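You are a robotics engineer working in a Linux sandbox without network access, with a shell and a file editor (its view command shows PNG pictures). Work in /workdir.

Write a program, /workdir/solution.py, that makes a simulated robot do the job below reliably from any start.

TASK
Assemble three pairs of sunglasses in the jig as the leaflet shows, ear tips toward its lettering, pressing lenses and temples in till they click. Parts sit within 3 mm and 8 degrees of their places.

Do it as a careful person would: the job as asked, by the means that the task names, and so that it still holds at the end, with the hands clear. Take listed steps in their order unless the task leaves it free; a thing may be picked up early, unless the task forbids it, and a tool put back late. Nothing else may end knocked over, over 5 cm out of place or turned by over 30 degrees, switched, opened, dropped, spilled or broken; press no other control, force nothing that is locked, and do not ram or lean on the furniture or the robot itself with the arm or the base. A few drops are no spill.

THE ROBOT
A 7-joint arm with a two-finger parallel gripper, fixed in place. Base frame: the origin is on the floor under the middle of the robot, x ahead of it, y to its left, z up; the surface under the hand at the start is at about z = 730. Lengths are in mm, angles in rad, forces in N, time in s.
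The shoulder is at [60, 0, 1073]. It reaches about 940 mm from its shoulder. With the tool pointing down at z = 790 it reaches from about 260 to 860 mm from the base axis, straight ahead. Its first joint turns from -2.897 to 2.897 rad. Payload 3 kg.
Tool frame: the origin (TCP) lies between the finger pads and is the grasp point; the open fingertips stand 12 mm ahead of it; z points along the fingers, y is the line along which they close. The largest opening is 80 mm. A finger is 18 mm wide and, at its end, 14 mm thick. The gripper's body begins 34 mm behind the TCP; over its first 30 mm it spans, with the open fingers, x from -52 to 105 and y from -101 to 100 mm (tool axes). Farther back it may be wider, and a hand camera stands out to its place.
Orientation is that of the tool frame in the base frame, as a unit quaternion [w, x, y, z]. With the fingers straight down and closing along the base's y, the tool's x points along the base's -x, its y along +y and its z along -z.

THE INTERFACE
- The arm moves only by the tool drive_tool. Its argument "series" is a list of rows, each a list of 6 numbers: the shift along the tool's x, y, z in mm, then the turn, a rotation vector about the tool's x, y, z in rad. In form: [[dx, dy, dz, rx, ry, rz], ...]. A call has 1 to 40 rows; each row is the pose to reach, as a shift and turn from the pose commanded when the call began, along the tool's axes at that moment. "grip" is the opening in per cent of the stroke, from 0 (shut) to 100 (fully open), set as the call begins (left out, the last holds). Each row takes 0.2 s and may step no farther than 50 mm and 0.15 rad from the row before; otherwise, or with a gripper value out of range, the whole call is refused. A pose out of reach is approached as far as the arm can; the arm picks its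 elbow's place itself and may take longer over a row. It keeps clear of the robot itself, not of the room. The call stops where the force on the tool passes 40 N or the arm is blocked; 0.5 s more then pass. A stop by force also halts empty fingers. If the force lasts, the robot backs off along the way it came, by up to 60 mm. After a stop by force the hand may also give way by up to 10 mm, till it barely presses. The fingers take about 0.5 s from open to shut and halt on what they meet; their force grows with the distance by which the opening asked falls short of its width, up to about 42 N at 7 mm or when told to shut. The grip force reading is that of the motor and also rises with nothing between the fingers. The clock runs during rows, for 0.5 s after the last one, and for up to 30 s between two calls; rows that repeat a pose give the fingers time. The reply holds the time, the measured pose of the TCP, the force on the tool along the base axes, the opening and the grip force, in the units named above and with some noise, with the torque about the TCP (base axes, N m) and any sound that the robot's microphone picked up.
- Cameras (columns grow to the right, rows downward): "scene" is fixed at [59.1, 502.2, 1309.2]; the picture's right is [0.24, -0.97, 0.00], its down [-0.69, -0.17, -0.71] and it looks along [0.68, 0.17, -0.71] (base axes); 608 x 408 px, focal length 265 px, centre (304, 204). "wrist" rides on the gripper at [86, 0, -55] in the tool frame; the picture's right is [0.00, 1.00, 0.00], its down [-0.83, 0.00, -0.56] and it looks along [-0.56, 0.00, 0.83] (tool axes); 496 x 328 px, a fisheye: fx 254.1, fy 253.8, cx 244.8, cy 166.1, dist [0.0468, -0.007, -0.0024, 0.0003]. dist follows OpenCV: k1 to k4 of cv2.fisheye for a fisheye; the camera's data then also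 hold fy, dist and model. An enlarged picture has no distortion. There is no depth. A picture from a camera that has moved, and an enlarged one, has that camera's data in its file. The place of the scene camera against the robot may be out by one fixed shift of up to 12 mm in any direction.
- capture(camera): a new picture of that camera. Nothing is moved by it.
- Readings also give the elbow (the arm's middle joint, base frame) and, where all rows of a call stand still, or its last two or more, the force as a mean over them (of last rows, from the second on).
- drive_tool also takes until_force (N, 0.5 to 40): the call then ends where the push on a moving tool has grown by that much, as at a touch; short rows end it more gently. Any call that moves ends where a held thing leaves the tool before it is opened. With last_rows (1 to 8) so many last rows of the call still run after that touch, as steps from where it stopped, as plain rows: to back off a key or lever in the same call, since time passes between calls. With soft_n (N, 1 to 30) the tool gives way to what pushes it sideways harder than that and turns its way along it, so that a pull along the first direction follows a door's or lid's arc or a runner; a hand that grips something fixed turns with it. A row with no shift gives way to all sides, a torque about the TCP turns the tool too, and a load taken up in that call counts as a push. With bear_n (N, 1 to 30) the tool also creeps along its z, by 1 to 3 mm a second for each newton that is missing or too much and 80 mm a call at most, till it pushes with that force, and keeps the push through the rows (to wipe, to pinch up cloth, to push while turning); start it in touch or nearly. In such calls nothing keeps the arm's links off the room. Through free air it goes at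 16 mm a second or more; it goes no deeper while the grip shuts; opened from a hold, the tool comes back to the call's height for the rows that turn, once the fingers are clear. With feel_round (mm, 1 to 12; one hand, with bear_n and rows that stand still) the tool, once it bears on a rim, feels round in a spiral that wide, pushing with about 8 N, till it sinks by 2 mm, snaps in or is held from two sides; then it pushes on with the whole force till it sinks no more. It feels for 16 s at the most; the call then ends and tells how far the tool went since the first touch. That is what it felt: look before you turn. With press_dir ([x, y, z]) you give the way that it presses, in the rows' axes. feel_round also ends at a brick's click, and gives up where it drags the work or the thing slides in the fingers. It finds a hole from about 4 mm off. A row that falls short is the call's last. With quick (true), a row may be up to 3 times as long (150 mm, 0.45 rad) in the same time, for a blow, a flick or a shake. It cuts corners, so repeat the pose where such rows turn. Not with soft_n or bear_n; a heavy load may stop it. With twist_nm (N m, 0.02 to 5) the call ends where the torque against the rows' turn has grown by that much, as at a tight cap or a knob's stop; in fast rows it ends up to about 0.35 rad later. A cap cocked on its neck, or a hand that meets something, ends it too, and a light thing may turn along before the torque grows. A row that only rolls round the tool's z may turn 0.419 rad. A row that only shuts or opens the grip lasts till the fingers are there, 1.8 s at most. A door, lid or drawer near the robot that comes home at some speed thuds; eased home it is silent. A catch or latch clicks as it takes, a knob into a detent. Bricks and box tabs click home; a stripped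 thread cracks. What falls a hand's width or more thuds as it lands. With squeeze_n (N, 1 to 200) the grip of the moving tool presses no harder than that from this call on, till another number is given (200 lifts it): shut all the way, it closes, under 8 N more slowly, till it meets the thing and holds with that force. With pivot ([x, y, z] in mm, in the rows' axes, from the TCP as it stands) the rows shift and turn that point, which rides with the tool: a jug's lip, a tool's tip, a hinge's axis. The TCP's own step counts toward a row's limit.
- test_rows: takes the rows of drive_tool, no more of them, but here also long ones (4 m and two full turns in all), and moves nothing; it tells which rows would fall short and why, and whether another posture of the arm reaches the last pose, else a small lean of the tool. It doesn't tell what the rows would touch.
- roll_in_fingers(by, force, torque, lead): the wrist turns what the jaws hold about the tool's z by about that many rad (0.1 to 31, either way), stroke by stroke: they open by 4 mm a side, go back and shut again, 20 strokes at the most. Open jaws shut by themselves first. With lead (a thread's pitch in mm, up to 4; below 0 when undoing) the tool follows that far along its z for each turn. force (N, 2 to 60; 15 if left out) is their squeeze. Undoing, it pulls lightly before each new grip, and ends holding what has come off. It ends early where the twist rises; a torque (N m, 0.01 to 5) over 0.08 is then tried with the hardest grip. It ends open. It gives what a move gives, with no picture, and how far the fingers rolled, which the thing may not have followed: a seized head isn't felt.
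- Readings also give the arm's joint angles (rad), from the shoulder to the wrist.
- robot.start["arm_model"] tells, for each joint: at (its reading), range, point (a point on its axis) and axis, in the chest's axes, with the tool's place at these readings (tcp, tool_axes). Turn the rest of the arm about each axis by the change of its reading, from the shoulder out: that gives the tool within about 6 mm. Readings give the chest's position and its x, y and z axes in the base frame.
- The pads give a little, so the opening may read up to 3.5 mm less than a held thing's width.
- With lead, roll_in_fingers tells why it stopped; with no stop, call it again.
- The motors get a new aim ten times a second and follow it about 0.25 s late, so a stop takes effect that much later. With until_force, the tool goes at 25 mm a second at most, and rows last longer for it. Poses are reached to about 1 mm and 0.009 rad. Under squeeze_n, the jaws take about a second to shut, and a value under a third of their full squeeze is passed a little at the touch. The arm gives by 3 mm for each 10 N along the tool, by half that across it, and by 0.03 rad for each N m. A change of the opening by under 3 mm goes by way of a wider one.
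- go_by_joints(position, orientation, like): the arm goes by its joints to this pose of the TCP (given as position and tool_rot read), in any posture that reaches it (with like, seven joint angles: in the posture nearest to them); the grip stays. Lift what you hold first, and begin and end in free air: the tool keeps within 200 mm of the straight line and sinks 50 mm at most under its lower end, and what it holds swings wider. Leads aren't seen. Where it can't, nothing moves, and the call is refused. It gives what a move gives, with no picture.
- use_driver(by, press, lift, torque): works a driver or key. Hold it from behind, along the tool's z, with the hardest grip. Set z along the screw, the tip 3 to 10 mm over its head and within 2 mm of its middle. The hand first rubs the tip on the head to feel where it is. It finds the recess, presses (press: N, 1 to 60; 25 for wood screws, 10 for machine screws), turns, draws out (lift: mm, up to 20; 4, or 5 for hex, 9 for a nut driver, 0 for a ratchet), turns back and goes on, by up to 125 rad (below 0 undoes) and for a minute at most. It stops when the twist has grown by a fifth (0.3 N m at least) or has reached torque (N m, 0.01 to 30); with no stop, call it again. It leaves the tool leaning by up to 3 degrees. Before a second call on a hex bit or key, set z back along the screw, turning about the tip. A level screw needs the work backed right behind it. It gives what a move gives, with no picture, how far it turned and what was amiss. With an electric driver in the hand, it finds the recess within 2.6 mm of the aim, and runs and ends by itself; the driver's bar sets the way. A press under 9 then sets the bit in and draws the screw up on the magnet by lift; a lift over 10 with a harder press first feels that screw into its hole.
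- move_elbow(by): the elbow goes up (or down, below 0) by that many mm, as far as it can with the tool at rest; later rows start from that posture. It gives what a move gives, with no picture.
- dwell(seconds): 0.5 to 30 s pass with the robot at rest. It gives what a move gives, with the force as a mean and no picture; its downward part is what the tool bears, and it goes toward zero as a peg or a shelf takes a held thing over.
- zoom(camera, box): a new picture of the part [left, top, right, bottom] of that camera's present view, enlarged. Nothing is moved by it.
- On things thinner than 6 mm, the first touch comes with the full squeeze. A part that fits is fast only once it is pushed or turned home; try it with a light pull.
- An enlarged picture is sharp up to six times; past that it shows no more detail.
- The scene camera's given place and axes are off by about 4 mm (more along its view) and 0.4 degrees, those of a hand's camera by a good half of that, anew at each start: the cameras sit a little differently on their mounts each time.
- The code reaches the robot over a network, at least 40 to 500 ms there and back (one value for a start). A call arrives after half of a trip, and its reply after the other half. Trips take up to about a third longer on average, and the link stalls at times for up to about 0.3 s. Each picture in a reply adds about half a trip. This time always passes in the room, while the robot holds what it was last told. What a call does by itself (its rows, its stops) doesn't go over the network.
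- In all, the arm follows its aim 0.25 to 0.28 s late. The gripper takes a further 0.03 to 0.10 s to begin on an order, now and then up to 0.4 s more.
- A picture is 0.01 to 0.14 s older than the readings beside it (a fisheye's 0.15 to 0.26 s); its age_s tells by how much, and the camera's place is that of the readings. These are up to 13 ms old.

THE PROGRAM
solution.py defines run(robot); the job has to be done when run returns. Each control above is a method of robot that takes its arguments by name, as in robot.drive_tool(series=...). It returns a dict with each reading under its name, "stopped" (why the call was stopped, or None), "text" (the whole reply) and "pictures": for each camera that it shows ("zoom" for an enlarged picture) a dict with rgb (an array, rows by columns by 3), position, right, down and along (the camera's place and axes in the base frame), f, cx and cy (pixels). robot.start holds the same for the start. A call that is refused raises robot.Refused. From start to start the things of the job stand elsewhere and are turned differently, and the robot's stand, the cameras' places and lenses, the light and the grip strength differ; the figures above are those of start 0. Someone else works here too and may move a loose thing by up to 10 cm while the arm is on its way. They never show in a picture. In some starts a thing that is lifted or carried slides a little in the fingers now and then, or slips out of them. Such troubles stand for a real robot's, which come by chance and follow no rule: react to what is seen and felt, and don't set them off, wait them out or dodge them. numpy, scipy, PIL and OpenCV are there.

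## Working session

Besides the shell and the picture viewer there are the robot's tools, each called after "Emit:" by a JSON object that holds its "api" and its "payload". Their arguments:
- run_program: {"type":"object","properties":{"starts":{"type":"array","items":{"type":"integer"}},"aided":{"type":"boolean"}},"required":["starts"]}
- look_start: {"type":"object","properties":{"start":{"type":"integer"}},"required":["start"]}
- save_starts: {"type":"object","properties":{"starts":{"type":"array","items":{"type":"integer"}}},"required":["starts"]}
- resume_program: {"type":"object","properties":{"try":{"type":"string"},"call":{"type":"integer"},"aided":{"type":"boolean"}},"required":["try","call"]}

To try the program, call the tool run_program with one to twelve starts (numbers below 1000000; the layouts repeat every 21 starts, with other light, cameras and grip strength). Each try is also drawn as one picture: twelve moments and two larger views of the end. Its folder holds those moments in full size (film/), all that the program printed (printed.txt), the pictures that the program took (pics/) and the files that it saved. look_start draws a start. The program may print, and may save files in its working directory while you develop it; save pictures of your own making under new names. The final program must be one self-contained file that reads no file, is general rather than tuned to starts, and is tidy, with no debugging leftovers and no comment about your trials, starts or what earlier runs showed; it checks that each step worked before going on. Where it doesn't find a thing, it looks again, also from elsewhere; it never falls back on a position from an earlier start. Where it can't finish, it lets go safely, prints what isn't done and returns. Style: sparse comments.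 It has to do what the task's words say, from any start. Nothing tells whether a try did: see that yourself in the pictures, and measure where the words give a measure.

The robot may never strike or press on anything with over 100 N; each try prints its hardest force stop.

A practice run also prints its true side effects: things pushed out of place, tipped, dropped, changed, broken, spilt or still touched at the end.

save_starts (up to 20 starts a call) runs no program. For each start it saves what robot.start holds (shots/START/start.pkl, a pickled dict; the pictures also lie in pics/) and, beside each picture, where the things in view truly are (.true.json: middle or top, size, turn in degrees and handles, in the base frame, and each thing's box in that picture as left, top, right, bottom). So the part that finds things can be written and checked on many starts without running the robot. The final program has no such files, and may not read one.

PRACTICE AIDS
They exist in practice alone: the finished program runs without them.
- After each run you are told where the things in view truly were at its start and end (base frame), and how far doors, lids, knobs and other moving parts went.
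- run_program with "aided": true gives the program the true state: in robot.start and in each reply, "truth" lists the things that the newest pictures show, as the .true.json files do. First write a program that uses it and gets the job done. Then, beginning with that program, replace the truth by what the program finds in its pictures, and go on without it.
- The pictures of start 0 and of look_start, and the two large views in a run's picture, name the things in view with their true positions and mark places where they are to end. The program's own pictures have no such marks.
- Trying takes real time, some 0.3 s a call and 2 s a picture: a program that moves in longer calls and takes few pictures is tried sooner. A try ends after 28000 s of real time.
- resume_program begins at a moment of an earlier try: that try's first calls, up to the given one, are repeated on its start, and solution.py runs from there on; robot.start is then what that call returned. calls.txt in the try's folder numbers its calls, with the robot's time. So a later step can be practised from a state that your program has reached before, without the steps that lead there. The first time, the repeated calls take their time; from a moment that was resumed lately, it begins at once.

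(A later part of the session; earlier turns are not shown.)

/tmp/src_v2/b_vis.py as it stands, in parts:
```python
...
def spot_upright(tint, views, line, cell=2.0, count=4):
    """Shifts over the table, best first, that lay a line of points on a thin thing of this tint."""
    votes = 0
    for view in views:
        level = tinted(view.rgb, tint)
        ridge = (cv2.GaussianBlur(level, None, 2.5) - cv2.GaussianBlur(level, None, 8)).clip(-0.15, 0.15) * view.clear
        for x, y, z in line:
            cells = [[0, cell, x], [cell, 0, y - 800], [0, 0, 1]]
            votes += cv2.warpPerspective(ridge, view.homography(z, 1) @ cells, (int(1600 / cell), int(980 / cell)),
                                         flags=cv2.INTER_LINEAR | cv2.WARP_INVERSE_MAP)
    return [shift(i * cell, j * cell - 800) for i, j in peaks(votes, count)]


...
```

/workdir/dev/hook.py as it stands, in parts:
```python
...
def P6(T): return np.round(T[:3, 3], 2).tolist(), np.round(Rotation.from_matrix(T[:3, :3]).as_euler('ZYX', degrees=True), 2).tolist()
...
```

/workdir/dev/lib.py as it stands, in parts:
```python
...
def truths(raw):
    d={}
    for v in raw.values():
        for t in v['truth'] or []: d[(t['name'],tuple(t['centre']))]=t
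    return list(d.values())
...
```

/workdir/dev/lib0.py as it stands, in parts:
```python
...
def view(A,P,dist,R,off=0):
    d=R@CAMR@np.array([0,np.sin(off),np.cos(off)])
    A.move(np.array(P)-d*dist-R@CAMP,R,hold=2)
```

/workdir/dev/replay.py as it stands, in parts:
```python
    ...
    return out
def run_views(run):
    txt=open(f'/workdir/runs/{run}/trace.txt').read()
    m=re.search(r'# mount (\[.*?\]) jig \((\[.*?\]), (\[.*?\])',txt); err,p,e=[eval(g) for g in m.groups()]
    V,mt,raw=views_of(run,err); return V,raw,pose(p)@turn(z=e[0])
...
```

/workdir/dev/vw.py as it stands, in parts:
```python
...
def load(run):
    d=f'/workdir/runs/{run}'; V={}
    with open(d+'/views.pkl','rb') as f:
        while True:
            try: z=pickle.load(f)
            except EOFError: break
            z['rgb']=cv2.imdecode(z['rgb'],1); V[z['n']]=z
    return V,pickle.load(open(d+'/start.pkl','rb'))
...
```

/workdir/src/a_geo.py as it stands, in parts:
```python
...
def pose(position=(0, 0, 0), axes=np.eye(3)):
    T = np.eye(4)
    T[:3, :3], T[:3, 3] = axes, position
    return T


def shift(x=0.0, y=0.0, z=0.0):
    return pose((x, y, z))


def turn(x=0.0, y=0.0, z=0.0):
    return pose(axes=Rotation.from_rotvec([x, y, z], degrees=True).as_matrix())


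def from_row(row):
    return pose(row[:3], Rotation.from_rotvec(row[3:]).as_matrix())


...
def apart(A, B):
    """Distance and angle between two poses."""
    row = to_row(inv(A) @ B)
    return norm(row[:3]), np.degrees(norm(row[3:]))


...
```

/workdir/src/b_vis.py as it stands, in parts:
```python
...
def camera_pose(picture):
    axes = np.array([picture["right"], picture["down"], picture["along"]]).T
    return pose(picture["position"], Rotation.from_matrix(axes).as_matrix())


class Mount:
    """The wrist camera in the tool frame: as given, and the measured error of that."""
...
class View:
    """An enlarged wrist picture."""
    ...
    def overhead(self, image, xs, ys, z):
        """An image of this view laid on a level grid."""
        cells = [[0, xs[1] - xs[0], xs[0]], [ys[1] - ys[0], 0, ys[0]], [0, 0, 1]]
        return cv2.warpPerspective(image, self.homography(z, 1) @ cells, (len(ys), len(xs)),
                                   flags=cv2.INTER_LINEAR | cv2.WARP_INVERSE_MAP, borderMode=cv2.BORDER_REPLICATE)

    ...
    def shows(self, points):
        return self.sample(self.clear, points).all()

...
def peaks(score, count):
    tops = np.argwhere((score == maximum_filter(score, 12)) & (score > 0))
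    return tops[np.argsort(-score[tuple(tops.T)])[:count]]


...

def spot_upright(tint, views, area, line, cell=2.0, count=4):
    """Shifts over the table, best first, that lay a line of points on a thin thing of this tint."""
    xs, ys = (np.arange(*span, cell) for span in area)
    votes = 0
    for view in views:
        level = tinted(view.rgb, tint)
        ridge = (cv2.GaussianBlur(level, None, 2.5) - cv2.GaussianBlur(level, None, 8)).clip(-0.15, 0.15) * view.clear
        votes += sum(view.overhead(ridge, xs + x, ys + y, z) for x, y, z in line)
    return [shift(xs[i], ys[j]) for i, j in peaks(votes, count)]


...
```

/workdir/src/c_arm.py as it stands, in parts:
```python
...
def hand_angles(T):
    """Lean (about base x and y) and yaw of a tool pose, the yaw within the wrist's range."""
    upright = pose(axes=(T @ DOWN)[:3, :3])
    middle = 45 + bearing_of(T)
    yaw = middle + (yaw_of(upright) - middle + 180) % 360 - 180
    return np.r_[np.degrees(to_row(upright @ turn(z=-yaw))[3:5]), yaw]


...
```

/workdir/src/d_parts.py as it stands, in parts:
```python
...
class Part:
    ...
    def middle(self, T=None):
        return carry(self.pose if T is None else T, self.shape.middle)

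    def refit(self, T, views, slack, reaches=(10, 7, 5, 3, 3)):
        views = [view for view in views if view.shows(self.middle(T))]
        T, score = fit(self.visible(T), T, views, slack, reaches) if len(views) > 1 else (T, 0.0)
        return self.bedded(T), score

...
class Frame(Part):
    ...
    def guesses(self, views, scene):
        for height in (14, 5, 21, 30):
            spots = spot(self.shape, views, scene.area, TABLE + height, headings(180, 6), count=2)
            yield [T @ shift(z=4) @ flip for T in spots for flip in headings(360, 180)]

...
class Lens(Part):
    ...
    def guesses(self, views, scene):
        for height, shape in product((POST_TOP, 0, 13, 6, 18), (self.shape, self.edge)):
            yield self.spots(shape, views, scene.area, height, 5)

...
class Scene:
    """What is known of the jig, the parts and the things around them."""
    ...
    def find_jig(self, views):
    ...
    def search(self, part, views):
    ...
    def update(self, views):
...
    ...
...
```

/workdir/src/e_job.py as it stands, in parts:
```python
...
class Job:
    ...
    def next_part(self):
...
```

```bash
    """What is known of the jig, the parts and the things around them."""

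    def __init__(self):
        self.jig, self.clutter, self.area = None, np.zeros((0, 4)), ((200, 960), (-800, 800))
        self.frames = {colour: Frame(colour) for colour in STATIONS}
        self.lenses = [Lens(colour) for colour in STATIONS for _ in range(2)]
        self.temples = [Temple(colour) for colour in STATIONS for _ in range(2)]
        self.parts = [*self.frames.values(), *self.lenses, *self.temples]

    def find_jig(self, views):
        top = TABLE + JIG_HEIGHT
        for T in spot(JIG, views, self.area, top, [turn(z=a) for a in range(-125, -55)], 3.0, 2):
            T[2, 3] = top
            T, score = fit(JIG, T, views, (10, 10, 0.03, 0.01, 0.01, 3), (12, 7, 4))
            if score > 0.2:
                self.jig, self.area = T, (self.area[0], (T[1, 3] - 460, T[1, 3] + 520))
                return

    def taken(self, part, T):
        return any(other is not part and other.name == part.name and other.pose is not None
                   and norm(other.middle() - part.middle(T)) < 15 for other in self.parts)

    def bare_rim(self, lens, T, views):
        """Whether what looks like a lens is only the rim of a frame front."""
        for frame in self.frames.values():
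            if frame.pose is None or all(norm((frame.pose @ place - T)[:2, 3]) > 6 for place in lens.places):
                continue
            if not frame.done or frame.colour != lens.colour:
                return True
            points = np.vstack([lens.middle(T), carry(frame.pose, [(-60, -24, 0), (0, 24, 0), (60, -24, 0)])])
            colours = [view.sample(view.rgb, points) + 1 for view in views if view.shows(points)]
            return not colours or np.median([(c[0] / np.median(c[1:], 0)).min() for c in colours]) > 0.85
        return False

    def search(self, part, views):
        best = 0.48
        for guesses in chain([self.seats(part)], part.guesses(views, self)):
            for guess in guesses:
                if self.taken(part, guess):
                    continue
                T, score = part.refit(guess, views, (8, 8, 8, 20, 20, 20))
                score -= 0.1 * sum(near(T, other, 10, 180) for other in part.false_finds)
                if score > best and not (self.taken(part, T) or part in self.lenses and self.bare_rim(part, T, views)):
                    part.pose, best = T, score
            log('search', part.name, round(best, 2), part.pose is not None and P6(part.pose))  # DEV
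            if best > (0.78 if part in self.temples else 0.64):
                return

    def update(self, views):
        for part in self.parts:
            if part.pose is None:
                continue
            T, score = part.refit(part.pose, views, (3, 3, 3, 5, 5, 5), (6, 4, 3))
            log('confirm', part.name, part.done, round(score, 2), P6(inv(part.pose) @ T))  # DEV
            part.seen = score > 0.3 and near(T, part.pose, 4, 10)
            joined = sum(other.done for other in self.parts if other.colour == part.colour) > 1
            if not (part.done and (part.seen or joined)):
                part.pose, part.done = T if score > 0.7 + 0.1 * len(part.false_finds) else None, False
        for part in self.parts:
            if part.pose is None:
                self.search(part, views)
        points = relief(views)
        over_jig = (abs(carry(inv(self.jig), points)[:, :2]) < JIG.hi[:2]).all(1)
        points = points[~over_jig & (cKDTree(self.models()[:, :3]).query(points)[0] > 12)]
        # Low points are uncertain in height; tall ones may be the neck of something wider.
        self.clutter = np.c_[points, np.where(points[:, 2] > TABLE + 50, 10, -6)]

    def models(self, without=None):
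        top = list(product(np.linspace(JIG.lo[0], JIG.hi[0], 80), np.linspace(JIG.lo[1], JIG.hi[1], 12), (0, -6)))
        sets = [carry(self.jig, top)] + [carry(self.jig @ pose(place), PINS.points[::4]) for place in STATIONS.values()]
        for part in self.parts:
            if part is not without and part.pose is not None:
                sets.append(carry(part.pose, part.shape.sparse))
        points = np.vstack(sets)
        return np.c_[points, np.zeros(len(points))]

    def obstacles(self, without=None):
        return self.clutter if self.jig is None else np.vstack([self.clutter, self.models(without)])

    def blockers(self, frame):
        """The other frame fronts that lie over this one's station."""
        station = inv(self.jig @ pose(STATIONS[frame.colour]))
        return [other for other in self.frames.values() if other is not frame and other.pose is not None
                and (abs(carry(station @ other.pose, other.shape.sparse)[:, :2]) < frame.shape.hi[:2] + 6).all(1).any()]

    def seats(self, part):
        """The free places that a part may end in."""
        if isinstance(part, Frame):
            return [] if self.blockers(part) else [self.jig @ pose(STATIONS[part.colour])]
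        frame = self.frames[part.colour]
        return [frame.pose @ place for place in part.places if frame.done and not self.taken(part, frame.pose @ place)]

    def spare_places(self, part):
        """Places on the table before the jig, where a part may be laid for a new grip."""
        return [self.jig @ shift(x, y, -JIG_HEIGHT) @ spin @ face
                for x, y, spin, face in product(range(-240, 241, 120), (-230, -270), headings(360, 45), part.faces)]


# ---------------------------------------------------------------- planning

Plan = namedtuple("Plan", "cost grasp goal final")


def effort(A, B):
    return norm(A[:3, 3] - B[:3, 3]) / 4000 + abs(hand_angles(A)[2] - hand_angles(B)[2]) / 1000


def load_crowding(part, T, obstacles):
    return crowding(T, np.r_[part.shape.lo, part.shape.hi, 14][None], obstacles)


class Planner:
    """Weighs the ways to bring one part to a seat, directly or by way of a new grip on the table."""
    REGRIP, DEAD_END = 1.2, 30.0

    def __init__(self, scene, part):
        self.scene, self.part, self.others = scene, part, scene.obstacles(part)
        self.grasps = part.grasps()
        self.endings = [Plan(self.seat_cost(grasp, seat @ spin) + 0.1 * rank, grasp, seat @ spin, True)
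                        for rank, seat in enumerate(scene.seats(part))
                        for grasp in self.grasps if grasp.final for spin in part.symmetries]
        self.endings = [plan for plan in self.endings if plan.cost < self.DEAD_END]

    def seat_cost(self, grasp, seat):
        T = seat @ grasp.pose
        if not in_reach(T) or isinstance(self.part, Lens) and abs(T[:3, 1] @ self.scene.jig[:3, 0]) > 0.2:
            return np.inf
        return crowding(shift(z=4) @ T, hand_boxes(T, grasp.opening), self.others) ** 2

    def pick_cost(self, grasp, at):
        T = at @ grasp.pose
        way = [T, T @ shift(z=-APPROACH / 2), T @ shift(z=-APPROACH), shift(z=60) @ T @ shift(z=-APPROACH)]
        if T[2, 2] > -0.6 or not all(map(in_reach, way)):
            return np.inf
        own = carry(at, self.part.shape.sparse)
        around = np.vstack([self.others, np.c_[own, np.zeros(len(own))]])
        tight = max(crowding(P, hand_boxes(P, grasp.opening), around) for P in way)
        return grasp.cost + 1 + T[2, 2] + tight ** 2 if tight < 3 else np.inf

    def direct(self, at, endings):
        return [plan._replace(cost=plan.cost + self.pick_cost(plan.grasp, at)
                              + effort(at @ plan.grasp.pose, plan.goal @ plan.grasp.pose)) for plan in endings]

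    def aside(self):
        part, plans = self.part, []
        picks = [(self.pick_cost(grasp, part.pose) + self.distrust(grasp), grasp) for grasp in self.grasps]
        picks = sorted(picks, key=lambda pick: pick[0])[:4]
        endings = sorted(self.endings, key=lambda plan: plan.cost + plan.grasp.cost)[:8]
        for place in self.scene.spare_places(part):
            if load_crowding(part, shift(z=14) @ place, self.others + [0, 0, 14, 10]) > 0.5:
                continue
            later = min([plan.cost for plan in self.direct(place, endings)] + [self.DEAD_END])
            for cost, grasp in picks:
                cost += self.pick_cost(grasp, place) / 4 + effort(part.pose @ grasp.pose, place @ grasp.pose)
                plans.append(Plan(cost + self.REGRIP + later, grasp, place, False))
        return plans

    def distrust(self, grasp):
        return 0.4 * sum(near(grasp.pose, other, 5, 15) for other in self.part.failed_grasps)

    def plans(self):
        """The possible ways, best first."""
        plans = [plan._replace(cost=plan.cost + self.distrust(plan.grasp))
                 for plan in self.direct(self.part.pose, self.endings)]
        if all(plan.cost > self.REGRIP for plan in plans):
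            plans += self.aside()
        limit = self.DEAD_END if self.scene.seats(self.part) else np.inf
        return sorted((plan for plan in plans if plan.cost < limit), key=lambda plan: plan.cost)
E
cat > src/e_job.py <<'E'


# ---------------------------------------------------------------- the job

class Job:
    ATTEMPTS = 8

    def __init__(self, robot):
        self.arm, self.scene = Arm(robot), Scene()
        self.calibrated = False
        self.part, self.held, self.origin = None, None, None

    # Looking about

    def sweep(self, offset):
        stops = [turn(z=bearing) @ hand_pose((480 - offset, 0, 1060)) for bearing in np.linspace(46, -24, 6)]
        stops += [turn(z=bearing) @ hand_pose((670 - offset, 0, 1030), 0, 15) for bearing in np.linspace(-30, 40, 7)]
        stops += [hand_pose((630 - offset, y + offset, 1000), 0, -20) for y in np.linspace(480, -270, 8)]
        self.travel(stops[0])
        self.arm.grip(80)
        views = []
        for T in stops:
            self.arm.move(T)
            views.append(self.arm.look(carry(T, (-75, 0, 310)), 205))
        return views

    def calibrate(self, views):
        """Measure the camera's mount by looking at the lenses from all sides."""
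        scene, flat = self.scene, (10, 10, 0.03, 0.01, 0.01, 10)
        lenses = [(lens.shape, T) for lens in scene.lenses[::2]
                  for T in lens.spots(lens.shape, views, scene.area, POST_TOP, 2)]
        nearest = sorted((T[:3, 3] for _, T in lenses), key=lambda p: norm(p - scene.jig[:3, 3]))
        target, views = np.mean(nearest[:2], 0), list(views)
        for yaw, lean in ((-70, 0), (0, 22), (0, -22), (90, 0), (160, 0)):
            self.travel(hand_pose(target, 0, lean, yaw) @ shift(-20, 0, -100))
            views.append(self.arm.look(target, 75))
        sightings = [(shape, T, flat, views) for shape, T in [(JIG, scene.jig)] + lenses]
        scene.jig, self.calibrated = calibrate(self.arm.mount, sightings)[0], True
        log('mount', np.round(to_row(self.arm.mount.error), 4).tolist(), 'jig', P6(scene.jig))  # DEV

    def survey(self):
        scene = self.scene
        for offset in (0, 50):
            views = self.sweep(offset)
            if scene.jig is None:
                scene.find_jig(views)
            if scene.jig is None:
                continue
            if not self.calibrated:
                self.calibrate(views)
            scene.update(views)
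            if all(part.seen if part.done else part.pose is not None for part in scene.parts):
                return

    def locate(self, part):
        """Refine the pose of a part from close by."""
        shape = part.visible(part.pose)
        T, score = fit(shape, part.pose, [self.arm.look(part.middle(), shape.radius + 14)], part.slack(part.pose))
        log('locate', round(score, 2), P6(inv(part.pose) @ T))  # DEV
        if score < 0.4 or not near(T, part.pose, 10, 12):
            part.false_finds.append(part.pose)
            raise Trouble("it is not where it was")
        part.pose = T

    # Carrying

    def travel(self, T):
        """Go up, across and down, no higher than the things on the way ask for."""
        arm, obstacles = self.arm, self.scene.obstacles(self.part)

        def clear(P):
            boxes = hand_boxes(P, arm.opening)
            boxes[:, 6] = 12
            load = load_crowding(self.part, P @ self.held, obstacles) if self.part else 0
            return max(crowding(P, boxes, obstacles), load) < 0.2

        lowest = max(arm.aim[2, 3], T[2, 3])
        for z in np.arange(lowest, max(lowest, TABLE + 330) + 1, 12):
            up, over = (shift(z=z - P[2, 3]) @ P for P in (arm.aim, T))
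            if all(map(clear, path(up, over, 15))):
                break
        for P in (up, over, T):
            if not near(arm.aim, P, 0.5, 0.3):
                arm.move(P, step=30 if self.part else 45)

    def pick(self, part, grasp):
        arm, standing = self.arm, part.stands(part.pose)
        arm.grip(grasp.opening)
        self.travel(part.pose @ grasp.pose @ shift(z=-APPROACH))
        self.locate(part)
        T, gap = part.pose @ grasp.pose, 36 if standing else 14
        part.failed_grasps.append(grasp.pose)
        arm.settle(T @ shift(z=-gap))
        if not arm.feel(T, 4, gap / 9) and not near(arm.at, T, 2, 3):
            arm.move(T @ shift(z=-APPROACH))
            raise Trouble("the fingers met something")
        if arm.grip(0, part.squeeze) < 1.5:
            raise Trouble("the fingers shut on nothing")
        self.part, self.held, self.origin = part, inv(arm.at) @ part.pose, part.pose
        part.pose, part.false_finds = None, []
        arm.move(shift(z=48 if standing else 25) @ arm.aim, step=8, soft_n=3 if standing else 30)
        if standing:
            self.travel(self.before_jig(arm.aim @ self.held) @ inv(self.held))
        self.inspect()
        part.failed_grasps = []

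    def before_jig(self, T):
        """A pose moved into the lane between the jig and the rack."""
        return pose((LANE - carry(inv(self.scene.jig), T[:3, 3])[1]) * self.scene.jig[:3, 1]) @ T

    def inspect(self):
        """Measure how the part lies in the fingers."""
        arm, part = self.arm, self.part
        arm.rest()
        if arm.opening < 1.5:
            raise Trouble("it slipped out of the fingers")
        views = [arm.look(carry(arm.at @ self.held, point), radius) for point, radius in part.close_ups()]
        best, least = None, 0.45
        for drop, angle in part.slides():
            T, score = part.fit_held(shift(z=-drop) @ arm.at @ turn(y=angle) @ self.held, views)
            if score > least:
                best, least = T, score
            if least > 0.85:
                break
        log('in hand', round(least, 2), drop, angle, best is not None and P6(inv(arm.at @ self.held) @ best))  # DEV
        if best is None:
            raise Trouble("it can't be made out in the fingers")
        self.held = inv(arm.at) @ best
        return views

    def hover(self, goal):
        """Hold the part at a pose, looking again if it has slid in the fingers."""
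        for _ in range(3):
            self.arm.settle(goal @ inv(self.held))
            views = self.inspect()
            if near(self.arm.at @ self.held, goal, 3.5, 4):
                break
        return views

    def release(self):
        arm = self.arm
        self.part.pose, self.part = arm.at @ self.held, None
        arm.grip(arm.opening + 9)
        arm.move(arm.aim @ shift(z=-APPROACH), step=12, soft_n=30)

    def lay(self, place):
        arm, gap = self.arm, 48 if self.part.stands(place) else 20
        self.travel(shift(z=gap) @ place @ inv(self.held))
        arm.settle(shift(z=gap - 6) @ place @ inv(self.held))
        arm.feel(shift(z=-10) @ place @ inv(self.held), 3, 1.5)
        self.release()

    # Fitting

    def track_frame(self, colour, views):
        """Refresh the pose of a frame front in the jig; gives how it changed."""
        frame = self.scene.frames[colour]
        T, score = fit(frame.outside, frame.pose, views, (2, 2, 0.01, 0.01, 0.01, 0.15), (12, 7, 4, 3))
        log('frame', round(score, 2), P6(inv(frame.pose) @ T))  # DEV
        if score < 0.3 or not near(T, frame.pose, 4, 3):
            raise Trouble("its frame front has moved")
        change, frame.pose = T @ inv(frame.pose), T
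        return change

    def fit_frame(self, frame, seat):
        arm = self.arm
        self.travel(shift(z=22) @ seat @ inv(self.held))
        views = self.hover(shift(z=13) @ seat)
        pins, score = fit(PINS, seat, views, (2, 0.01, 0.01, 0.01, 0.01, 0.01), (8, 5, 3))
        log('pins', round(score, 2), P6(inv(seat) @ pins))  # DEV
        if score > 0.3 and near(pins, seat, 2.5, 1):
            seat = pins
        arm.align(shift(z=7) @ seat, self.held, 0.6)
        arm.feel(shift(z=0.7) @ seat @ inv(self.held), 4)
        log('down', P6(inv(seat) @ arm.at @ self.held))  # DEV
        self.release()
        views = [arm.look(seat[:3, 3], 88)]
        T, score = fit(frame.shape, frame.pose, views, (3, 3, 3, 5, 5, 5))
        log('laid', round(score, 2), P6(inv(seat) @ T))  # DEV
        hinges = [HINGE, HINGE * [-1, 1, 1]]
        if score < 0.5 or abs(carry(inv(seat) @ T, hinges) - hinges).max() > 2.3:
            raise Trouble("it does not lie between the pins")
        frame.pose, frame.done = seat, True
        self.track_frame(frame.colour, views)

    def fit_lens(self, lens, seat):
        arm, clicks = self.arm, self.arm.clicks
        self.travel(shift(z=28) @ seat @ inv(self.held))
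        self.hover(shift(z=14) @ seat)
        seat = self.track_frame(lens.colour, [arm.look(seat[:3, 3], 48)]) @ seat
        arm.align(shift(z=5) @ seat, self.held, 0.35)
        arm.feel(shift(z=-1) @ seat @ inv(self.held), 3, 0.8)
        log('down', P6(inv(seat) @ arm.at @ self.held))  # DEV
        self.release()
        self.press_lens(lens, seat, clicks)

    def press_lens(self, lens, seat, clicks):
        arm = self.arm
        T, score = fit(lens.shape, seat, [arm.look(seat[:3, 3], 38)], (3, 3, 3, 5, 5, 5))
        log('laid', round(score, 2), P6(inv(seat) @ T))  # DEV
        if score < 0.35 or not near(T, seat, 4.5, 10):
            raise Trouble("it does not lie in its rim")
        lens.pose = T
        arm.grip(0)
        top = hand_pose(carry(seat, (0, 0, LENS_THICK + FINGERTIP)), yaw=hand_angles(arm.aim)[2])
        arm.settle(shift(z=6) @ top)
        if self.press(top, clicks):
            lens.pose, lens.done = seat, True
        arm.move(shift(z=30) @ top, step=12, soft_n=30)
        if not lens.done:
            lens.pose = None
            raise Trouble("it did not click")

    def fit_temple(self, temple, seat):
        arm, clicks = self.arm, self.arm.clicks
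        above = shift(z=PEG + 26) @ seat
        if temple.stands(arm.at @ self.held):
            self.travel(self.before_jig(above) @ inv(self.held))
        self.travel(above @ inv(self.held))
        self.inspect()
        for across, along in ((0, 0), (0, 0), (0, 1.3), (0, -1.3), (0.8, 0), (-0.8, 0), (0, 2.6), (0, -2.6)):
            views = self.hover(shift(z=PEG + 7) @ seat)
            seat = self.track_frame(temple.colour, views[:1]) @ seat
            arm.align(shift(z=PEG + 2) @ seat @ shift(across, along), self.held, 0.35)
            arm.feel(shift(z=-PEG - 3) @ arm.aim, 4, 0.9)
            height = (inv(seat) @ arm.at @ self.held)[2, 3]
            log('down', P6(inv(seat) @ arm.at @ self.held))  # DEV
            home = shift(z=-height) @ arm.at
            if height < PEG - 1.2 and self.press(home, clicks):
                temple.done = True
                self.release()
                temple.pose = seat
                return
            arm.move(shift(z=PEG + 7) @ home, step=3, soft_n=30)
        raise Trouble("it did not go into its hinge")

    def press(self, home, clicks):
        """Push down ever harder till a click is heard, unless the part stays well above its place."""
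        arm = self.arm
        for force in (8, 15, 24):
            if arm.clicks > clicks:
                break
            arm.feel(shift(z=-1 - force / 3) @ home, force, 1)
            if arm.at[2, 3] > home[2, 3] + 4:
                break
        log('pressed', P6(inv(home) @ arm.at), arm.clicks - clicks)  # DEV
        return arm.clicks > clicks

    # The whole

    def next_part(self):
        """The leaflet's order, but a part that gives trouble waits for the others of its step."""
        scene = self.scene
        todo = [part for part in scene.parts if not part.done and part.pose is not None and part.attempts < self.ATTEMPTS]
        in_the_way = [other for part in todo if isinstance(part, Frame) for other in scene.blockers(part)]

        def rank(part):
            if isinstance(part, Frame):
                return 0, part.attempts // 3, not scene.seats(part), -part.pose[2, 3]
            colour = list(STATIONS).index(part.colour)
            if isinstance(part, Lens):
                return 1, colour, part.attempts // 3, -part.pose[1, 3]
            return 2, part.attempts // 4, colour, -part.attempts, -part.pose[1, 3]

        return min((part for part in todo if scene.seats(part) or part in in_the_way), key=rank, default=None)

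    def handle(self, part):
        arm = self.arm
        part.attempts += 1
        if isinstance(part, Lens) and part.attempts % 2 == 0:
            for seat, spin in product(self.scene.seats(part), part.symmetries):
                if near(part.pose, seat @ spin, 3.5, 16 if part.round else 8):
                    arm.grip(50)
                    self.travel(hand_pose(carry(seat, (0, 0, 60)), yaw=90))
                    return self.press_lens(part, seat, arm.clicks)
        plans = Planner(self.scene, part).plans()
        plan = next((p for p in plans[:12] if arm.reaches(part.pose @ p.grasp.pose, p.goal @ p.grasp.pose)), None)
        if plan is None:
            raise Trouble("no way to grasp it")
        log('plan', part.name, [p is plan for p in plans].index(True), round(plan.cost, 2), P6(plan.grasp.pose), np.round(hand_angles(part.pose @ plan.grasp.pose)), P6(plan.goal), plan.final)  # DEV
        self.pick(part, plan.grasp)
        if not plan.final:
            self.lay(plan.goal)
            part.pose = plan.goal
            return self.locate(part)
        return {Frame: self.fit_frame, Lens: self.fit_lens, Temple: self.fit_temple}[type(part)](part, plan.goal)

    def attempt(self, name, step, *arguments):
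        try:
            step(*arguments)
            return True
        except (Trouble, self.arm.robot.Refused) as trouble:
            print(f"{name}: {str(trouble).split(';')[0]}")
            log('TROUBLE', name, trouble)  # DEV
            count_trouble()  # DEV
            return False

    def put_back(self):
        if self.arm.grip(0, self.part.squeeze) > 1.5:
            self.lay(self.origin)
        self.part = None

    def put_down(self):
        self.arm.feel(shift(z=TABLE - self.arm.at[2, 3]) @ self.arm.aim, 3, 3)
        self.release()

    def let_go(self):
        for step in (self.put_back, self.put_down):
            if self.part:
                self.attempt("letting go", step)
        self.part = None

    def work(self):
        while True:
            for _ in range(3):
                if self.attempt("looking about", self.survey):
                    break
            part = self.next_part()
            if part is None:
                return
            while part and self.attempt(part.name, self.handle, part):
                part = self.next_part()
            self.let_go()


def run(robot):
    job = Job(robot)
    job.work()
    missing = [part.name for part in job.scene.parts if not (part.done and part.seen)]
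    print("Not fitted, or not seen in place: " + ", ".join(missing) if missing else "All three pairs are assembled.")
E
python - <<'E'
def sub(f,a,b):
    s=open(f).read(); assert s.count(a)==1,(f,a,s.count(a)); open(f,'w').write(s.replace(a,b))
f='/workdir/src/a_geo.py'
sub(f,'from itertools import product','from itertools import chain, product')
sub(f,'JIG_SIZE = (550.0, 80.0, 12.0)','JIG_HEIGHT, LANE = 12.0, 85.0')
sub(f,'FINGERTIP = 12.3','FINGERTIP, APPROACH = 12.3, 45.0')
f='/workdir/src/b_vis.py'
sub(f,'''def match(shape, T, views):
    offset, weight, J, _ = map(np.concatenate, zip(*(mismatch(v, shape, T, 6) for v in views)))
    if len(offset) < 15:''','''def match(shape, T, views, fewest=15):
    offset, weight, J, _ = map(np.concatenate, zip(*(mismatch(v, shape, T, 6) for v in views)))
    if len(offset) < fewest:''')
sub(f,'''def plane(xs, ys, z):
    return np.stack(np.broadcast_arrays(xs[:, None], ys[None], float(z)), -1)


''','')
s=open('/workdir/src/e_job.py').read().replace('before_jig','in_lane'); open('/workdir/src/e_job.py','w').write(s)
f='/workdir/dev/hook.py'
sub(f,'''_run = run
''','''class _Abort(Exception): pass
_troubles = [0]
def count_trouble():
    _troubles[0] += 1
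    if _troubles[0] > MAXFAIL: raise _Abort
_run = run
''')
sub(f,'''    _run(SPY)
''','''    try: _run(SPY)
    except _Abort: print('aborted')
''')
E
cat > dev/t7.py <<'E'
exec(open('/workdir/dev/replay.py').read())
import time
_V=View
run='014_start11'
txt=open(f'runs/{run}/trace.txt').read()
err=eval(re.search(r'# mount (\[.*?\])',txt).group(1))
raw,start=load(run)
w,x,y,z=start['tool_rot']; at=pose(start['position'],Rotation.from_quat([x,y,z,w]).as_matrix())
m=Mount(inv(at)@camera_pose(start['pictures']['wrist'])); m.error=from_row(np.array(err))
lines=txt.split('\n'); name=None
for i,l in enumerate(lines):
    if l.startswith('# plan'):
        name=l.split()[2:4]
        if name[1]=='temple':
            part=Temple(name[0]); lean=float(re.search(r'\[-90.0, ([\d.]+)',l).group(1)); held=inv(pinch((0,-9,120),90,-lean)@shift(z=FINGERTIP))
    if l.startswith('# in hand') and name[1]=='temple':
        n=int(lines[i-1].split()[0]); t=time.time(); vs=[View(raw[k],m,raw[k]['w']) for k in (n-1,n)]; t1=time.time(); at=vs[0].tool
        res=[]
        for drop,angle in part.slides():
            T,s=part.fit_held(shift(z=-drop)@at@turn(y=angle)@held,vs); res.append((s,drop,angle,T))
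            if s>0.85: break
        s,drop,angle,T=max(res,key=lambda r:r[0]); held=inv(at)@T
        tr=min([t for t in raw[n]['truth'] if 'temple' in t['name']],key=lambda t:norm(np.array(t['centre'])-part.middle(T)))
        print(n,name[0],round(s,2),drop,angle,len(res),sorted([round(r[0],2) for r in res])[-4:-1],np.round(carry(T,(0,-10.3,68.5)),1),round(T[2,3],1),round(tilt_of(T),1),tr['centre'],tr['foot_top_z'],tr['tilt'],round(t1-t,2),round(time.time()-t1,2))
E
python dev/t7.py
```

```text
351 red 0.98 0 0 1 [] [767.4 332.  851.9] 783.8 2.2 [767.0, 332.0, 852.0] [783.0, 921.0] 2 0.01 0.05
356 red 1.0 0 0 1 [] [659.7 243.9 844. ] 775.3 0.8 [658.0, 244.0, 845.0] [776.0, 913.0] 1 0.01 0.05
360 red 1.0 0 0 1 [] [659.7 243.9 830.1] 761.6 0.4 [658.0, 244.0, 831.0] [763.0, 900.0] 0 0.01 0.06
389 blue 1.0 0 0 1 [] [767.9 271.3 850.7] 782.7 2.8 [768.0, 271.0, 851.0] [782.0, 920.0] 2 0.01 0.06
394 blue 0.97 12 12 33 [0.77, 0.8, 0.8] [648.7  63.  834.3] 765.2 12.4 [647.0, 63.0, 835.0] [765.0, 905.0] 12 0.0 1.79
398 blue 0.97 0 0 1 [] [654.9  62.2 818.9] 749.9 13.3 [653.0, 62.0, 820.0] [750.0, 890.0] 13 0.01 0.07
415 blue 0.98 0 0 1 [] [653.6  62.2 820. ] 750.8 11.3 [652.0, 62.0, 821.0] [751.0, 891.0] 11 0.0 0.06
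426 blue 0.99 0 0 1 [] [651.7  61.6 820.9] 751.6 9.8 [650.0, 62.0, 822.0] [752.0, 892.0] 10 0.01 0.06
446 blue 0.99 0 0 1 [] [651.8  62.5 821. ] 751.8 9.8 [650.0, 63.0, 822.0] [752.0, 892.0] 10 0.0 0.06
461 blue 0.99 0 0 1 [] [652.1  62.2 821.6] 752.4 9.8 [651.0, 62.0, 823.0] [753.0, 893.0] 10 0.01 0.05
474 blue 0.99 0 0 1 [] [652.3  62.6 823.5] 754.3 9.6 [651.0, 63.0, 824.0] [754.0, 894.0] 10 0.0 0.05
633 black 1.0 0 0 1 [] [769.1 210.9 852.4] 784.3 2.2 [769.0, 211.0, 853.0] [784.0, 922.0] 2 0.01 0.06
638 black 1.0 0 0 1 [] [660.9 424.2 844.9] 776.4 0.1 [661.0, 425.0, 845.0] [776.0, 914.0] 1 0.0 0.06
642 black 1.0 0 0 1 [] [659.7 424.1 830.6] 762.1 0.2 [659.0, 424.0, 831.0] [762.0, 900.0] 1 0.01 0.05
670 blue 1.0 0 0 1 [] [768.4 151.6 851.5] 783.5 2.5 [769.0, 152.0, 852.0] [783.0, 921.0] 2 0.0 0.05
675 blue 1.0 0 0 1 [] [660.1  61.8 847.6] 778.9 1.1 [659.0, 62.0, 848.0] [780.0, 917.0] 1 0.01 0.05
679 blue 1.0 0 0 1 [] [660.2  63.1 830.1] 761.5 0.4 [658.0, 63.0, 831.0] [763.0, 900.0] 0 0.0 0.06
708 red 1.0 4 0 10 [0.69, 0.7, 0.77] [768.2  92.8 848.6] 780.7 2.7 [768.0, 93.0, 849.0] [780.0, 918.0] 2 0.01 0.52
713 red 1.0 0 0 1 [] [661.2 105.6 842.1] 773.7 0.7 [660.0, 106.0, 843.0] [774.0, 912.0] 1 0.0 0.05
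717 red 1.0 0 0 1 [] [659.8 106.2 826.5] 758.6 2.7 [658.0, 107.0, 828.0] [758.0, 897.0] 3 0.01 0.05
734 red 1.0 0 0 1 [] [659.1 106.5 826. ] 758.1 3.0 [657.0, 107.0, 827.0] [758.0, 897.0] 4 0.0 0.05
751 red 1.0 0 0 1 [] [658.9 105.3 826.8] 758.9 3.1 [656.0, 105.0, 828.0] [759.0, 897.0] 4 0.01 0.05
759 red 1.0 0 0 1 [] [658.7 105.3 826.3] 758.5 3.1 [656.0, 105.0, 827.0] [758.0, 897.0] 4 0.0 0.05
781 black 1.0 0 0 1 [] [770.2  30.8 851.5] 783.5 2.3 [770.0, 31.0, 852.0] [783.0, 921.0] 2 0.01 0.05
787 black 1.0 0 0 1 [] [660.4 288.5 845.6] 777.0 0.7 [659.0, 289.0, 846.0] [778.0, 915.0] 1 0.0 0.05
791 black 1.0 0 0 1 [] [659.8 286.8 830.3] 761.8 0.4 [658.0, 287.0, 831.0] [763.0, 900.0] 0 0.01 0.05
```

```bash
cd /workdir; cat > dev/sub.py <<'E'
def sub(f,a,b):
    f='/workdir/'+f
    s=open(f).read(); assert s.count(a)==1,(f,a,s.count(a)); open(f,'w').write(s.replace(a,b))
E
python - <<'E'
exec(open('/workdir/dev/sub.py').read())
sub('src/d_parts.py','''        return any(other is not part and other.name == part.name and other.pose is not None
                   and norm(other.middle() - part.middle(T)) < 15 for other in self.parts)
''','''        """Whether another part of this kind is known to be at a pose."""
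        kin = [other for other in self.parts if type(other) is type(part) and other.pose is not None]
        return any(norm((other.middle() - part.middle(T)) * [1, 1, 0.4]) < part.shape.radius / 4
                   for other in kin if other is not part)
''')
sub('dev/replay.py','''def run_views(run):''','''def load_sweeps(run):
    """views of the sweeps only"""
    txt=open(f'/workdir/runs/{run}/trace.txt').read()
    err,p,e=[eval(g) for g in re.search(r'# mount (\\[.*?\\]) jig \\((\\[.*?\\]), (\\[.*?\\])',txt).groups()]
    raw,start=load(run)
    w,x,y,z=start['tool_rot']; at=pose(start['position'],Rotation.from_quat([x,y,z,w]).as_matrix())
    m=Mount(inv(at)@camera_pose(start['pictures']['wrist'])); m.error=from_row(np.array(err))
    ns=[n for n,r in raw.items() if r['position'][2]>1020 and r['w']>75]
    return [ns[i:i+21] for i in range(0,len(ns),21)],(lambda n: View(raw[n],m,raw[n]['w'])),raw,pose(p)@turn(z=e[0])
def run_views(run):''')
E
cat > dev/t8.py <<'E'
exec(open('/workdir/dev/replay.py').read())
import time
cv2.setNumThreads(1)
out={}
for st in map(int,sys.argv[2:]):
    t=time.time(); S,view,raw,jig=load_sweeps(f'014_start{st}'); vs=[view(n) for n in S[0]]; t1=time.time()
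    sc=Scene(); sc.find_jig(vs); d=apart(sc.jig,jig); sc.jig=jig
    L=[]; log=lambda *a: L.append(a[2])
    sc.update(vs); tr=truths({n:raw[n] for n in S[0]})
    print(st,np.round(d,1),L,[None if p.pose is None else round(min(norm(p.middle()-x['centre']) for x in tr)) for p in sc.parts],round(t1-t),round(time.time()-t1),flush=True)
    out[st]=(jig,sc.clutter,[p.pose for p in sc.parts]); del raw,vs,view
pickle.dump(out,open(sys.argv[1],'wb'))
E
export OMP_NUM_THREADS=1 OPENBLAS_NUM_THREADS=1; (python dev/t8.py dev/sc1.pkl 2 3 5 8 9 & python dev/t8.py dev/sc2.pkl 11 14 16 17 19; wait); free -g
```

```text
11 [0. 0.] [0.48, 0.86, 0.48, 0.88, 0.48, 0.89, 0.48, 0.99, 0.48, 0.98, 0.48, 0.94, 0.48, 0.9, 0.48, 0.95, 0.48, 0.92, 0.48, 0.95, 0.48, 0.93, 0.48, 0.97, 0.48, 0.96, 0.48, 1.0, 0.48, 0.98] [1, 1, 1, 1, 1, 1, 0, 1, 0, 3, 3, 3, 3, 3, 3] 1 32
2 [0. 0.] [0.48, 0.81, 0.48, 0.83, 0.48, 0.8, 0.48, 0.97, 0.48, 0.96, 0.48, 0.89, 0.48, 0.88, 0.48, 0.94, 0.48, 0.88, 0.48, 0.95, 0.48, 0.93, 0.48, 0.97, 0.48, 0.92, 0.48, 0.99, 0.48, 0.98] [2, 0, 2, 1, 1, 1, 0, 1, 0, 2, 2, 2, 2, 2, 2] 1 33
14 [0. 0.] [0.48, 0.88, 0.48, 0.9, 0.48, 0.9, 0.48, 0.99, 0.48, 0.96, 0.48, 0.9, 0.48, 0.87, 0.48, 0.95, 0.48, 0.93, 0.48, 0.93, 0.48, 0.93, 0.48, 0.94, 0.48, 0.94, 0.48, 0.99, 0.48, 0.96] [1, 1, 0, 0, 0, 0, 0, 1, 0, 3, 3, 3, 3, 2, 3] 0 31
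3 [0. 0.] [0.48, 0.95, 0.48, 0.93, 0.48, 0.81, 0.48, 0.99, 0.48, 0.99, 0.48, 0.94, 0.48, 0.87, 0.48, 0.94, 0.48, 0.9, 0.48, 0.93, 0.48, 0.9, 0.48, 0.94, 0.48, 0.91, 0.48, 0.92, 0.48, 0.92] [0, 0, 1, 1, 0, 0, 1, 1, 1, 3, 3, 2, 3, 3, 3] 1 34
16 [0. 0.] [0.48, 0.71, 0.48, 0.83, 0.48, 0.83, 0.48, 0.98, 0.48, 0.97, 0.48, 0.93, 0.48, 0.9, 0.48, 0.94, 0.48, 0.93, 0.48, 0.93, 0.48, 0.91, 0.48, 0.93, 0.48, 0.92, 0.48, 0.95, 0.48, 0.94] [2, 0, 1, 0, 1, 0, 1, 1, 1, 3, 2, 2, 2, 3, 2] 0 34
5 [0. 0.] [0.48, 0.8, 0.48, 0.91, 0.48, 0.85, 0.48, 0.98, 0.48, 0.96, 0.48, 0.94, 0.48, 0.89, 0.48, 0.96, 0.48, 0.96, 0.48, 0.93, 0.48, 0.92, 0.48, 0.95, 0.48, 0.91, 0.48, 0.98, 0.48, 0.98] [0, 1, 1, 1, 1, 0, 0, 1, 1, 3, 3, 3, 3, 4, 3] 0 33
17 [0. 0.] [0.48, 0.84, 0.48, 0.86, 0.48, 0.83, 0.48, 0.95, 0.48, 0.95, 0.48, 0.83, 0.48, 0.65, 0.48, 0.95, 0.48, 0.93, 0.48, 0.93, 0.48, 0.89, 0.48, 0.94, 0.48, 0.93, 0.48, 0.97, 0.48, 0.95] [2, 0, 1, 1, 1, 1, 1, 1, 1, 3, 3, 3, 3, 3, 3] 0 30
19 [0.1 0. ] [0.48, 0.77, 0.48, 0.95, 0.48, 0.8, 0.48, 0.92, 0.48, 0.78, 0.48, 0.72, 0.48, 0.69, 0.48, 0.95, 0.48, 0.81, 0.48, 0.96, 0.48, 0.95, 0.48, 0.94, 0.48, 0.94, 0.48, 0.98, 0.48, 0.97] [2, 1, 1, 1, 0, 1, 1, 1, 0, 3, 3, 3, 3, 3, 3] 0 31
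8 [0. 0.] [0.48, 0.78, 0.48, 0.9, 0.48, 0.79, 0.48, 0.99, 0.48, 0.98, 0.48, 0.92, 0.48, 0.9, 0.48, 0.94, 0.48, 0.94, 0.48, 0.92, 0.48, 0.91, 0.48, 0.94, 0.48, 0.93, 0.48, 0.48, 0.48, 0.48, 0.48, 0.48, 0.48, 0.48, 0.48, 0.48, 0.48, 0.48, 0.48, 0.48] [2, 1, 1, 0, 1, 0, 0, 1, 1, 3, 3, 3, 3, None, None] 1 75
9 [0. 0.] [0.48, 0.9, 0.48, 0.85, 0.48, 0.88, 0.48, 0.95, 0.48, 0.93, 0.48, 0.85, 0.48, 0.83, 0.48, 0.96, 0.48, 0.96, 0.48, 0.97, 0.48, 0.92, 0.48, 0.97, 0.48, 0.96, 0.48, 0.97, 0.48, 0.96] [1, 1, 1, 1, 1, 1, 0, 0, 1, 2, 2, 3, 2, 3, 3] 0 30
               total        used        free      shared  buff/cache   available
Mem:               3           0           3           0           0           3
Swap:              0           0           0
```

```bash
cd /workdir; grep "search blue temple" runs/014_start8/trace.txt | cut -c1-100; cat > /tmp/a.py <<'E'
exec(open('/workdir/dev/replay.py').read())
S,view,raw,jig=load_sweeps('014_start8'); vs=[view(n) for n in S[0]]
sc=Scene(); sc.find_jig(vs)
print([(t['name'],t['centre'],t['yaw']) for t in truths({n:raw[n] for n in S[0]}) if 'temple' in t['name']])
for p in sc.temples[::2]:
  for T in next(p.guesses(vs,sc)):
    F,s=p.refit(T,vs,(8,8,8,20,20,20)); print(p.name,T[:3,3],P6(F),round(s,2),sum(v.shows(p.middle(T)) for v in vs))
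E
export OMP_NUM_THREADS=1 OPENBLAS_NUM_THREADS=1; python /tmp/a.py
```

```text
# search blue temple 0.98 ([822.24, 261.35, 735.22], [-90.62, -0.07, 1.82])
# search blue temple 0.5 False
# search blue temple 0.96 ([823.64, 381.53, 734.9], [-90.81, 0.02, 1.38])
[('black temple', [810.0, 321.0, 804.0], -91.0), ('black temple', [808.0, 141.0, 804.0], -91.0), ('red temple', [812.0, 441.0, 804.0], -91.0), ('red temple', [809.0, 201.0, 804.0], -91.0), ('blue temple', [811.0, 381.0, 804.0], -91.0), ('blue temple', [810.0, 261.0, 804.0], -91.0)]
black temple [818.        141.8982383 736.       ] ([820.13, 141.47, 734.64], [-90.86, -0.0, 1.38]) 0.92 6
black temple [822.        321.8982383 736.       ] ([823.12, 321.46, 735.14], [-90.51, -0.04, 1.71]) 0.91 4
black temple [ 718.        -150.1017617  736.       ] ([721.0, -145.41, 735.97], [-99.81, 3.93, 3.18]) 0.21 8
black temple [ 800.        -110.1017617  736.       ] ([801.96, -110.79, 737.77], [-86.35, 0.54, 1.91]) 0.21 8
red temple [818.        201.8982383 736.       ] ([820.87, 201.47, 734.94], [-90.96, 0.03, 1.42]) 0.94 5
red temple [ 784.        -110.1017617  736.       ] ([780.45, -112.69, 734.53], [-90.17, 0.68, -2.72]) 0.18 10
red temple [ 778.        -148.1017617  736.       ] ([777.23, -145.26, 734.64], [-77.48, 0.85, -0.85]) 0.23 8
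red temple [824.        441.8982383 736.       ] ([824.1, 441.21, 734.53], [-90.31, -0.19, 1.03]) 0.93 3
blue temple [ 708.        -120.1017617  736.       ] ([711.2, -117.13, 737.2], [-88.61, 2.16, 1.72]) 0.15 8
blue temple [ 782.        -108.1017617  736.       ] ([781.06, -112.39, 733.35], [-89.85, 0.6, -0.81]) 0.19 10
blue temple [ 778.        -148.1017617  736.       ] ([782.42, -145.94, 732.02], [-79.69, -0.51, 3.91]) 0.24 8
blue temple [ 706.        -136.1017617  736.       ] ([700.41, -140.86, 734.02], [-74.1, -3.09, -3.5]) 0.16 8
```

```bash
cd /workdir; python - <<'E'
exec(open('/workdir/dev/sub.py').read())
sub('src/b_vis.py','line, cell=2.0, count=4):','line, cell=2.0, count=8):')
sub('src/b_vis.py','''    votes = 0
''','''    votes, seen = 0, 10.0
''')
sub('src/b_vis.py','''        votes += sum(view.overhead(ridge, xs + x, ys + y, z) for x, y, z in line)
    return [shift(xs[i], ys[j]) for i, j in peaks(votes, count)]''','''        for x, y, z in line:
            votes += view.overhead(ridge, xs + x, ys + y, z)
            seen += view.overhead(view.clear, xs + x, ys + y, z)
    return [shift(xs[i], ys[j]) for i, j in peaks(votes / seen, count)]''')
sub('src/e_job.py','np.linspace(480, -270, 8)','np.linspace(560, -270, 9)')
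sub('dev/replay.py','''    return [ns[i:i+21] for i in range(0,len(ns),21)],(''','''    k=21 if run<'015' else 22
    return [ns[i:i+k] for i in range(0,len(ns),k)],(''')
E
export OMP_NUM_THREADS=1 OPENBLAS_NUM_THREADS=1; python /tmp/a.py | awk '{print $1,$(NF-1)}' | tr '\n' ' '
cat > dev/t9.py <<'E'
exec(open('/workdir/dev/replay.py').read())
import time
D=pickle.load(open('dev/sc1.pkl','rb'))|pickle.load(open('dev/sc2.pkl','rb'))
def fresh(st):
    j=Job.__new__(Job); j.scene=sc=Scene(); sc.jig,sc.clutter,ps=D[st]
    for p,T in zip(sc.parts,ps): p.pose=T
    if st==8: sc.parts[-1].pose=shift(822.2,261.3,735)@turn(z=-90.6)@turn(x=1.5); sc.parts[-2].pose=shift(823.6,381.5,735)@turn(z=-90.6)@turn(x=1.5)
    return j,sc
if __name__=='__main__':
  for st in D:
    j,sc=fresh(st); t=time.time(); out=[]
    while (p:=j.next_part()):
        p.attempts+=1; pl=Planner(sc,p).plans()
        if not pl: out.append(p.name[:3]+'NONE'); p.attempts+=3; continue
        b=pl[0]; out.append(f'{p.name[:3]}{"" if b.final else "PARK"}{b.cost:.1f}'+(f'@{hand_angles(p.pose@b.grasp.pose)[1]:.0f}' if p in sc.temples else '')); p.pose=b.goal; p.done=b.final
    print(st,*out,round(time.time()-t),'s',flush=True)
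E
echo; python dev/t9.py
```

```text
[('black 804.0], black 0.92 black 0.91 black 0.92 black 0.91 black 0.8 black 0.76 black 0.84 black 0.0 red 0.94 red 0.93 red 0.23 red 0.16 red 0.14 red 0.09 red 0.17 red 0.16 blue 0.99 blue 0.96 blue 0.96 blue 0.96 blue 0.96 blue 0.5 blue 0.24 blue 0.25 
2 blu0.2 bla0.2 red0.3 gre0.0 gre0.1 gre0.1 gre0.0 ora0.1 ora0.0 bla0.1@-16 bla0.1@-16 red0.8@-36 red0.1@-16 blu0.3@-22 blu0.1@-17 3 s
3 blaPARK1.6 red1.1 bluPARK2.5 bla0.1 blu0.3 gre0.1 gre0.1 gre0.0 gre0.0 ora0.1 ora0.1 bla0.1@-16 bla0.1@-16 red0.1@-17 red0.1@-16 blu0.1@-17 blu0.1@-16 10 s
5 bluPARK1.9 red0.4 bla0.3 blu0.1 gre0.1 gre0.1 gre0.0 gre0.0 ora0.1 ora0.0 bla0.1@-16 bla0.1@-17 red0.1@-16 red0.1@-16 blu0.1@-17 blu0.1@-16 7 s
8 bluPARK1.8 bla0.2 red0.7 blu0.1 gre0.1 gre0.1 gre0.1 gre0.0 ora0.1 ora0.0 bla0.1@-17 bla0.1@-16 red0.8@-36 red0.1@-16 blu0.3@-21 blu0.1@-16 6 s
9 blaPARK31.3 bluPARK1.6 redPARK1.8 bla0.1 red0.1 blu0.1 gre0.0 gre0.1 gre0.1 gre0.0 ora0.1 ora0.0 bla0.1@-16 bla0.1@-16 red0.1@-16 red0.1@-16 blu0.1@-16 blu0.1@-16 11 s
11 blu0.6 red0.2 bla0.2 gre0.0 gre0.1 gre0.1 gre0.0 ora0.1 ora0.0 bla0.1@-16 bla0.1@-16 red0.1@-16 red0.1@-16 blu0.1@-17 blu0.1@-17 4 s
14 blu0.2 bla0.1 red0.8 gre0.0 gre0.1 gre0.0 gre0.0 ora0.1 ora0.0 bla0.1@-16 bla0.1@-16 red0.1@-17 red0.1@-16 blu0.1@-17 blu0.1@-16 6 s
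16 redPARK1.6 bluPARK2.3 blaPARK1.9 bla0.1 red0.1 blu0.1 gre0.1 gre0.1 gre0.0 gre0.0 ora0.1 ora0.0 bla0.1@-16 bla0.1@-16 red0.3@-21 red0.1@-16 blu0.1@-16 blu0.1@-16 11 s
17 redPARK31.3 bluPARK1.9 bla0.1 red0.2 blu0.1 gre0.0 gre0.1 gre0.1 gre0.0 ora0.1 ora0.0 bla0.1@-16 bla0.1@-16 red0.5@-26 red0.1@-16 blu0.1@-16 blu0.1@-16 9 s
19 red0.0 bluPARK1.9 blaPARK1.8 bla0.1 blu0.1 gre0.0 gre0.1 gre0.1 gre0.0 ora0.1 ora0.2 bla0.1@-16 bla0.1@-16 red0.1@-16 red0.1@-16 blu0.1@-16 blu0.1@-16 11 s
```

```bash
cd /workdir; export OMP_NUM_THREADS=1 OPENBLAS_NUM_THREADS=1; python /tmp/a.py | grep -E "^(black|blue)" | tr -d '[](),' | tr -s ' '
```

```text
black temple 820. 139.8982383 736. 820.28 141.51 734.69 -90.87 0.03 1.46 0.92 6
black temple 822. 321.8982383 736. 823.12 321.46 735.14 -90.51 -0.04 1.71 0.91 4
black temple 820. 321.8982383 736. 822.99 321.47 735.09 -90.49 -0.04 1.62 0.92 4
black temple 824. 321.8982383 736. 823.25 321.49 735.22 -90.45 -0.04 1.79 0.91 4
black temple 824. 381.8982383 736. 823.5 381.38 734.8 -90.63 -0.05 1.28 0.8 3
black temple 820. 259.8982383 736. 821.27 261.18 734.78 -90.21 -0.21 1.22 0.76 3
black temple 824. 439.8982383 736. 823.9 441.07 734.61 -90.42 -0.2 1.01 0.84 3
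black temple 250. 281.8982383 736. 250.0 281.9 736.0 -89.99 0.0 1.5 0.0 1
blue temple 820. 261.8982383 736. 821.35 261.35 734.76 -90.62 -0.09 1.23 0.99 3
blue temple 824. 381.8982383 736. 823.48 381.45 734.8 -90.82 0.01 1.23 0.96 3
blue temple 820. 381.8982383 736. 822.9 381.45 734.54 -90.69 -0.01 0.88 0.96 3
blue temple 822. 381.8982383 736. 823.19 381.48 734.72 -90.7 0.01 1.08 0.96 3
blue temple 826. 381.8982383 736. 823.76 381.49 734.88 -90.91 0.05 1.41 0.96 3
blue temple 820. 447.8982383 736. 820.26 446.24 733.2 -96.46 0.7 1.2 0.5 3
blue temple 820. 193.8982383 736. 821.04 193.17 733.21 -81.02 -2.31 1.95 0.24 5
blue temple 820. 209.8982383 736. 820.32 208.65 735.95 -95.05 0.94 0.84 0.25 4
```

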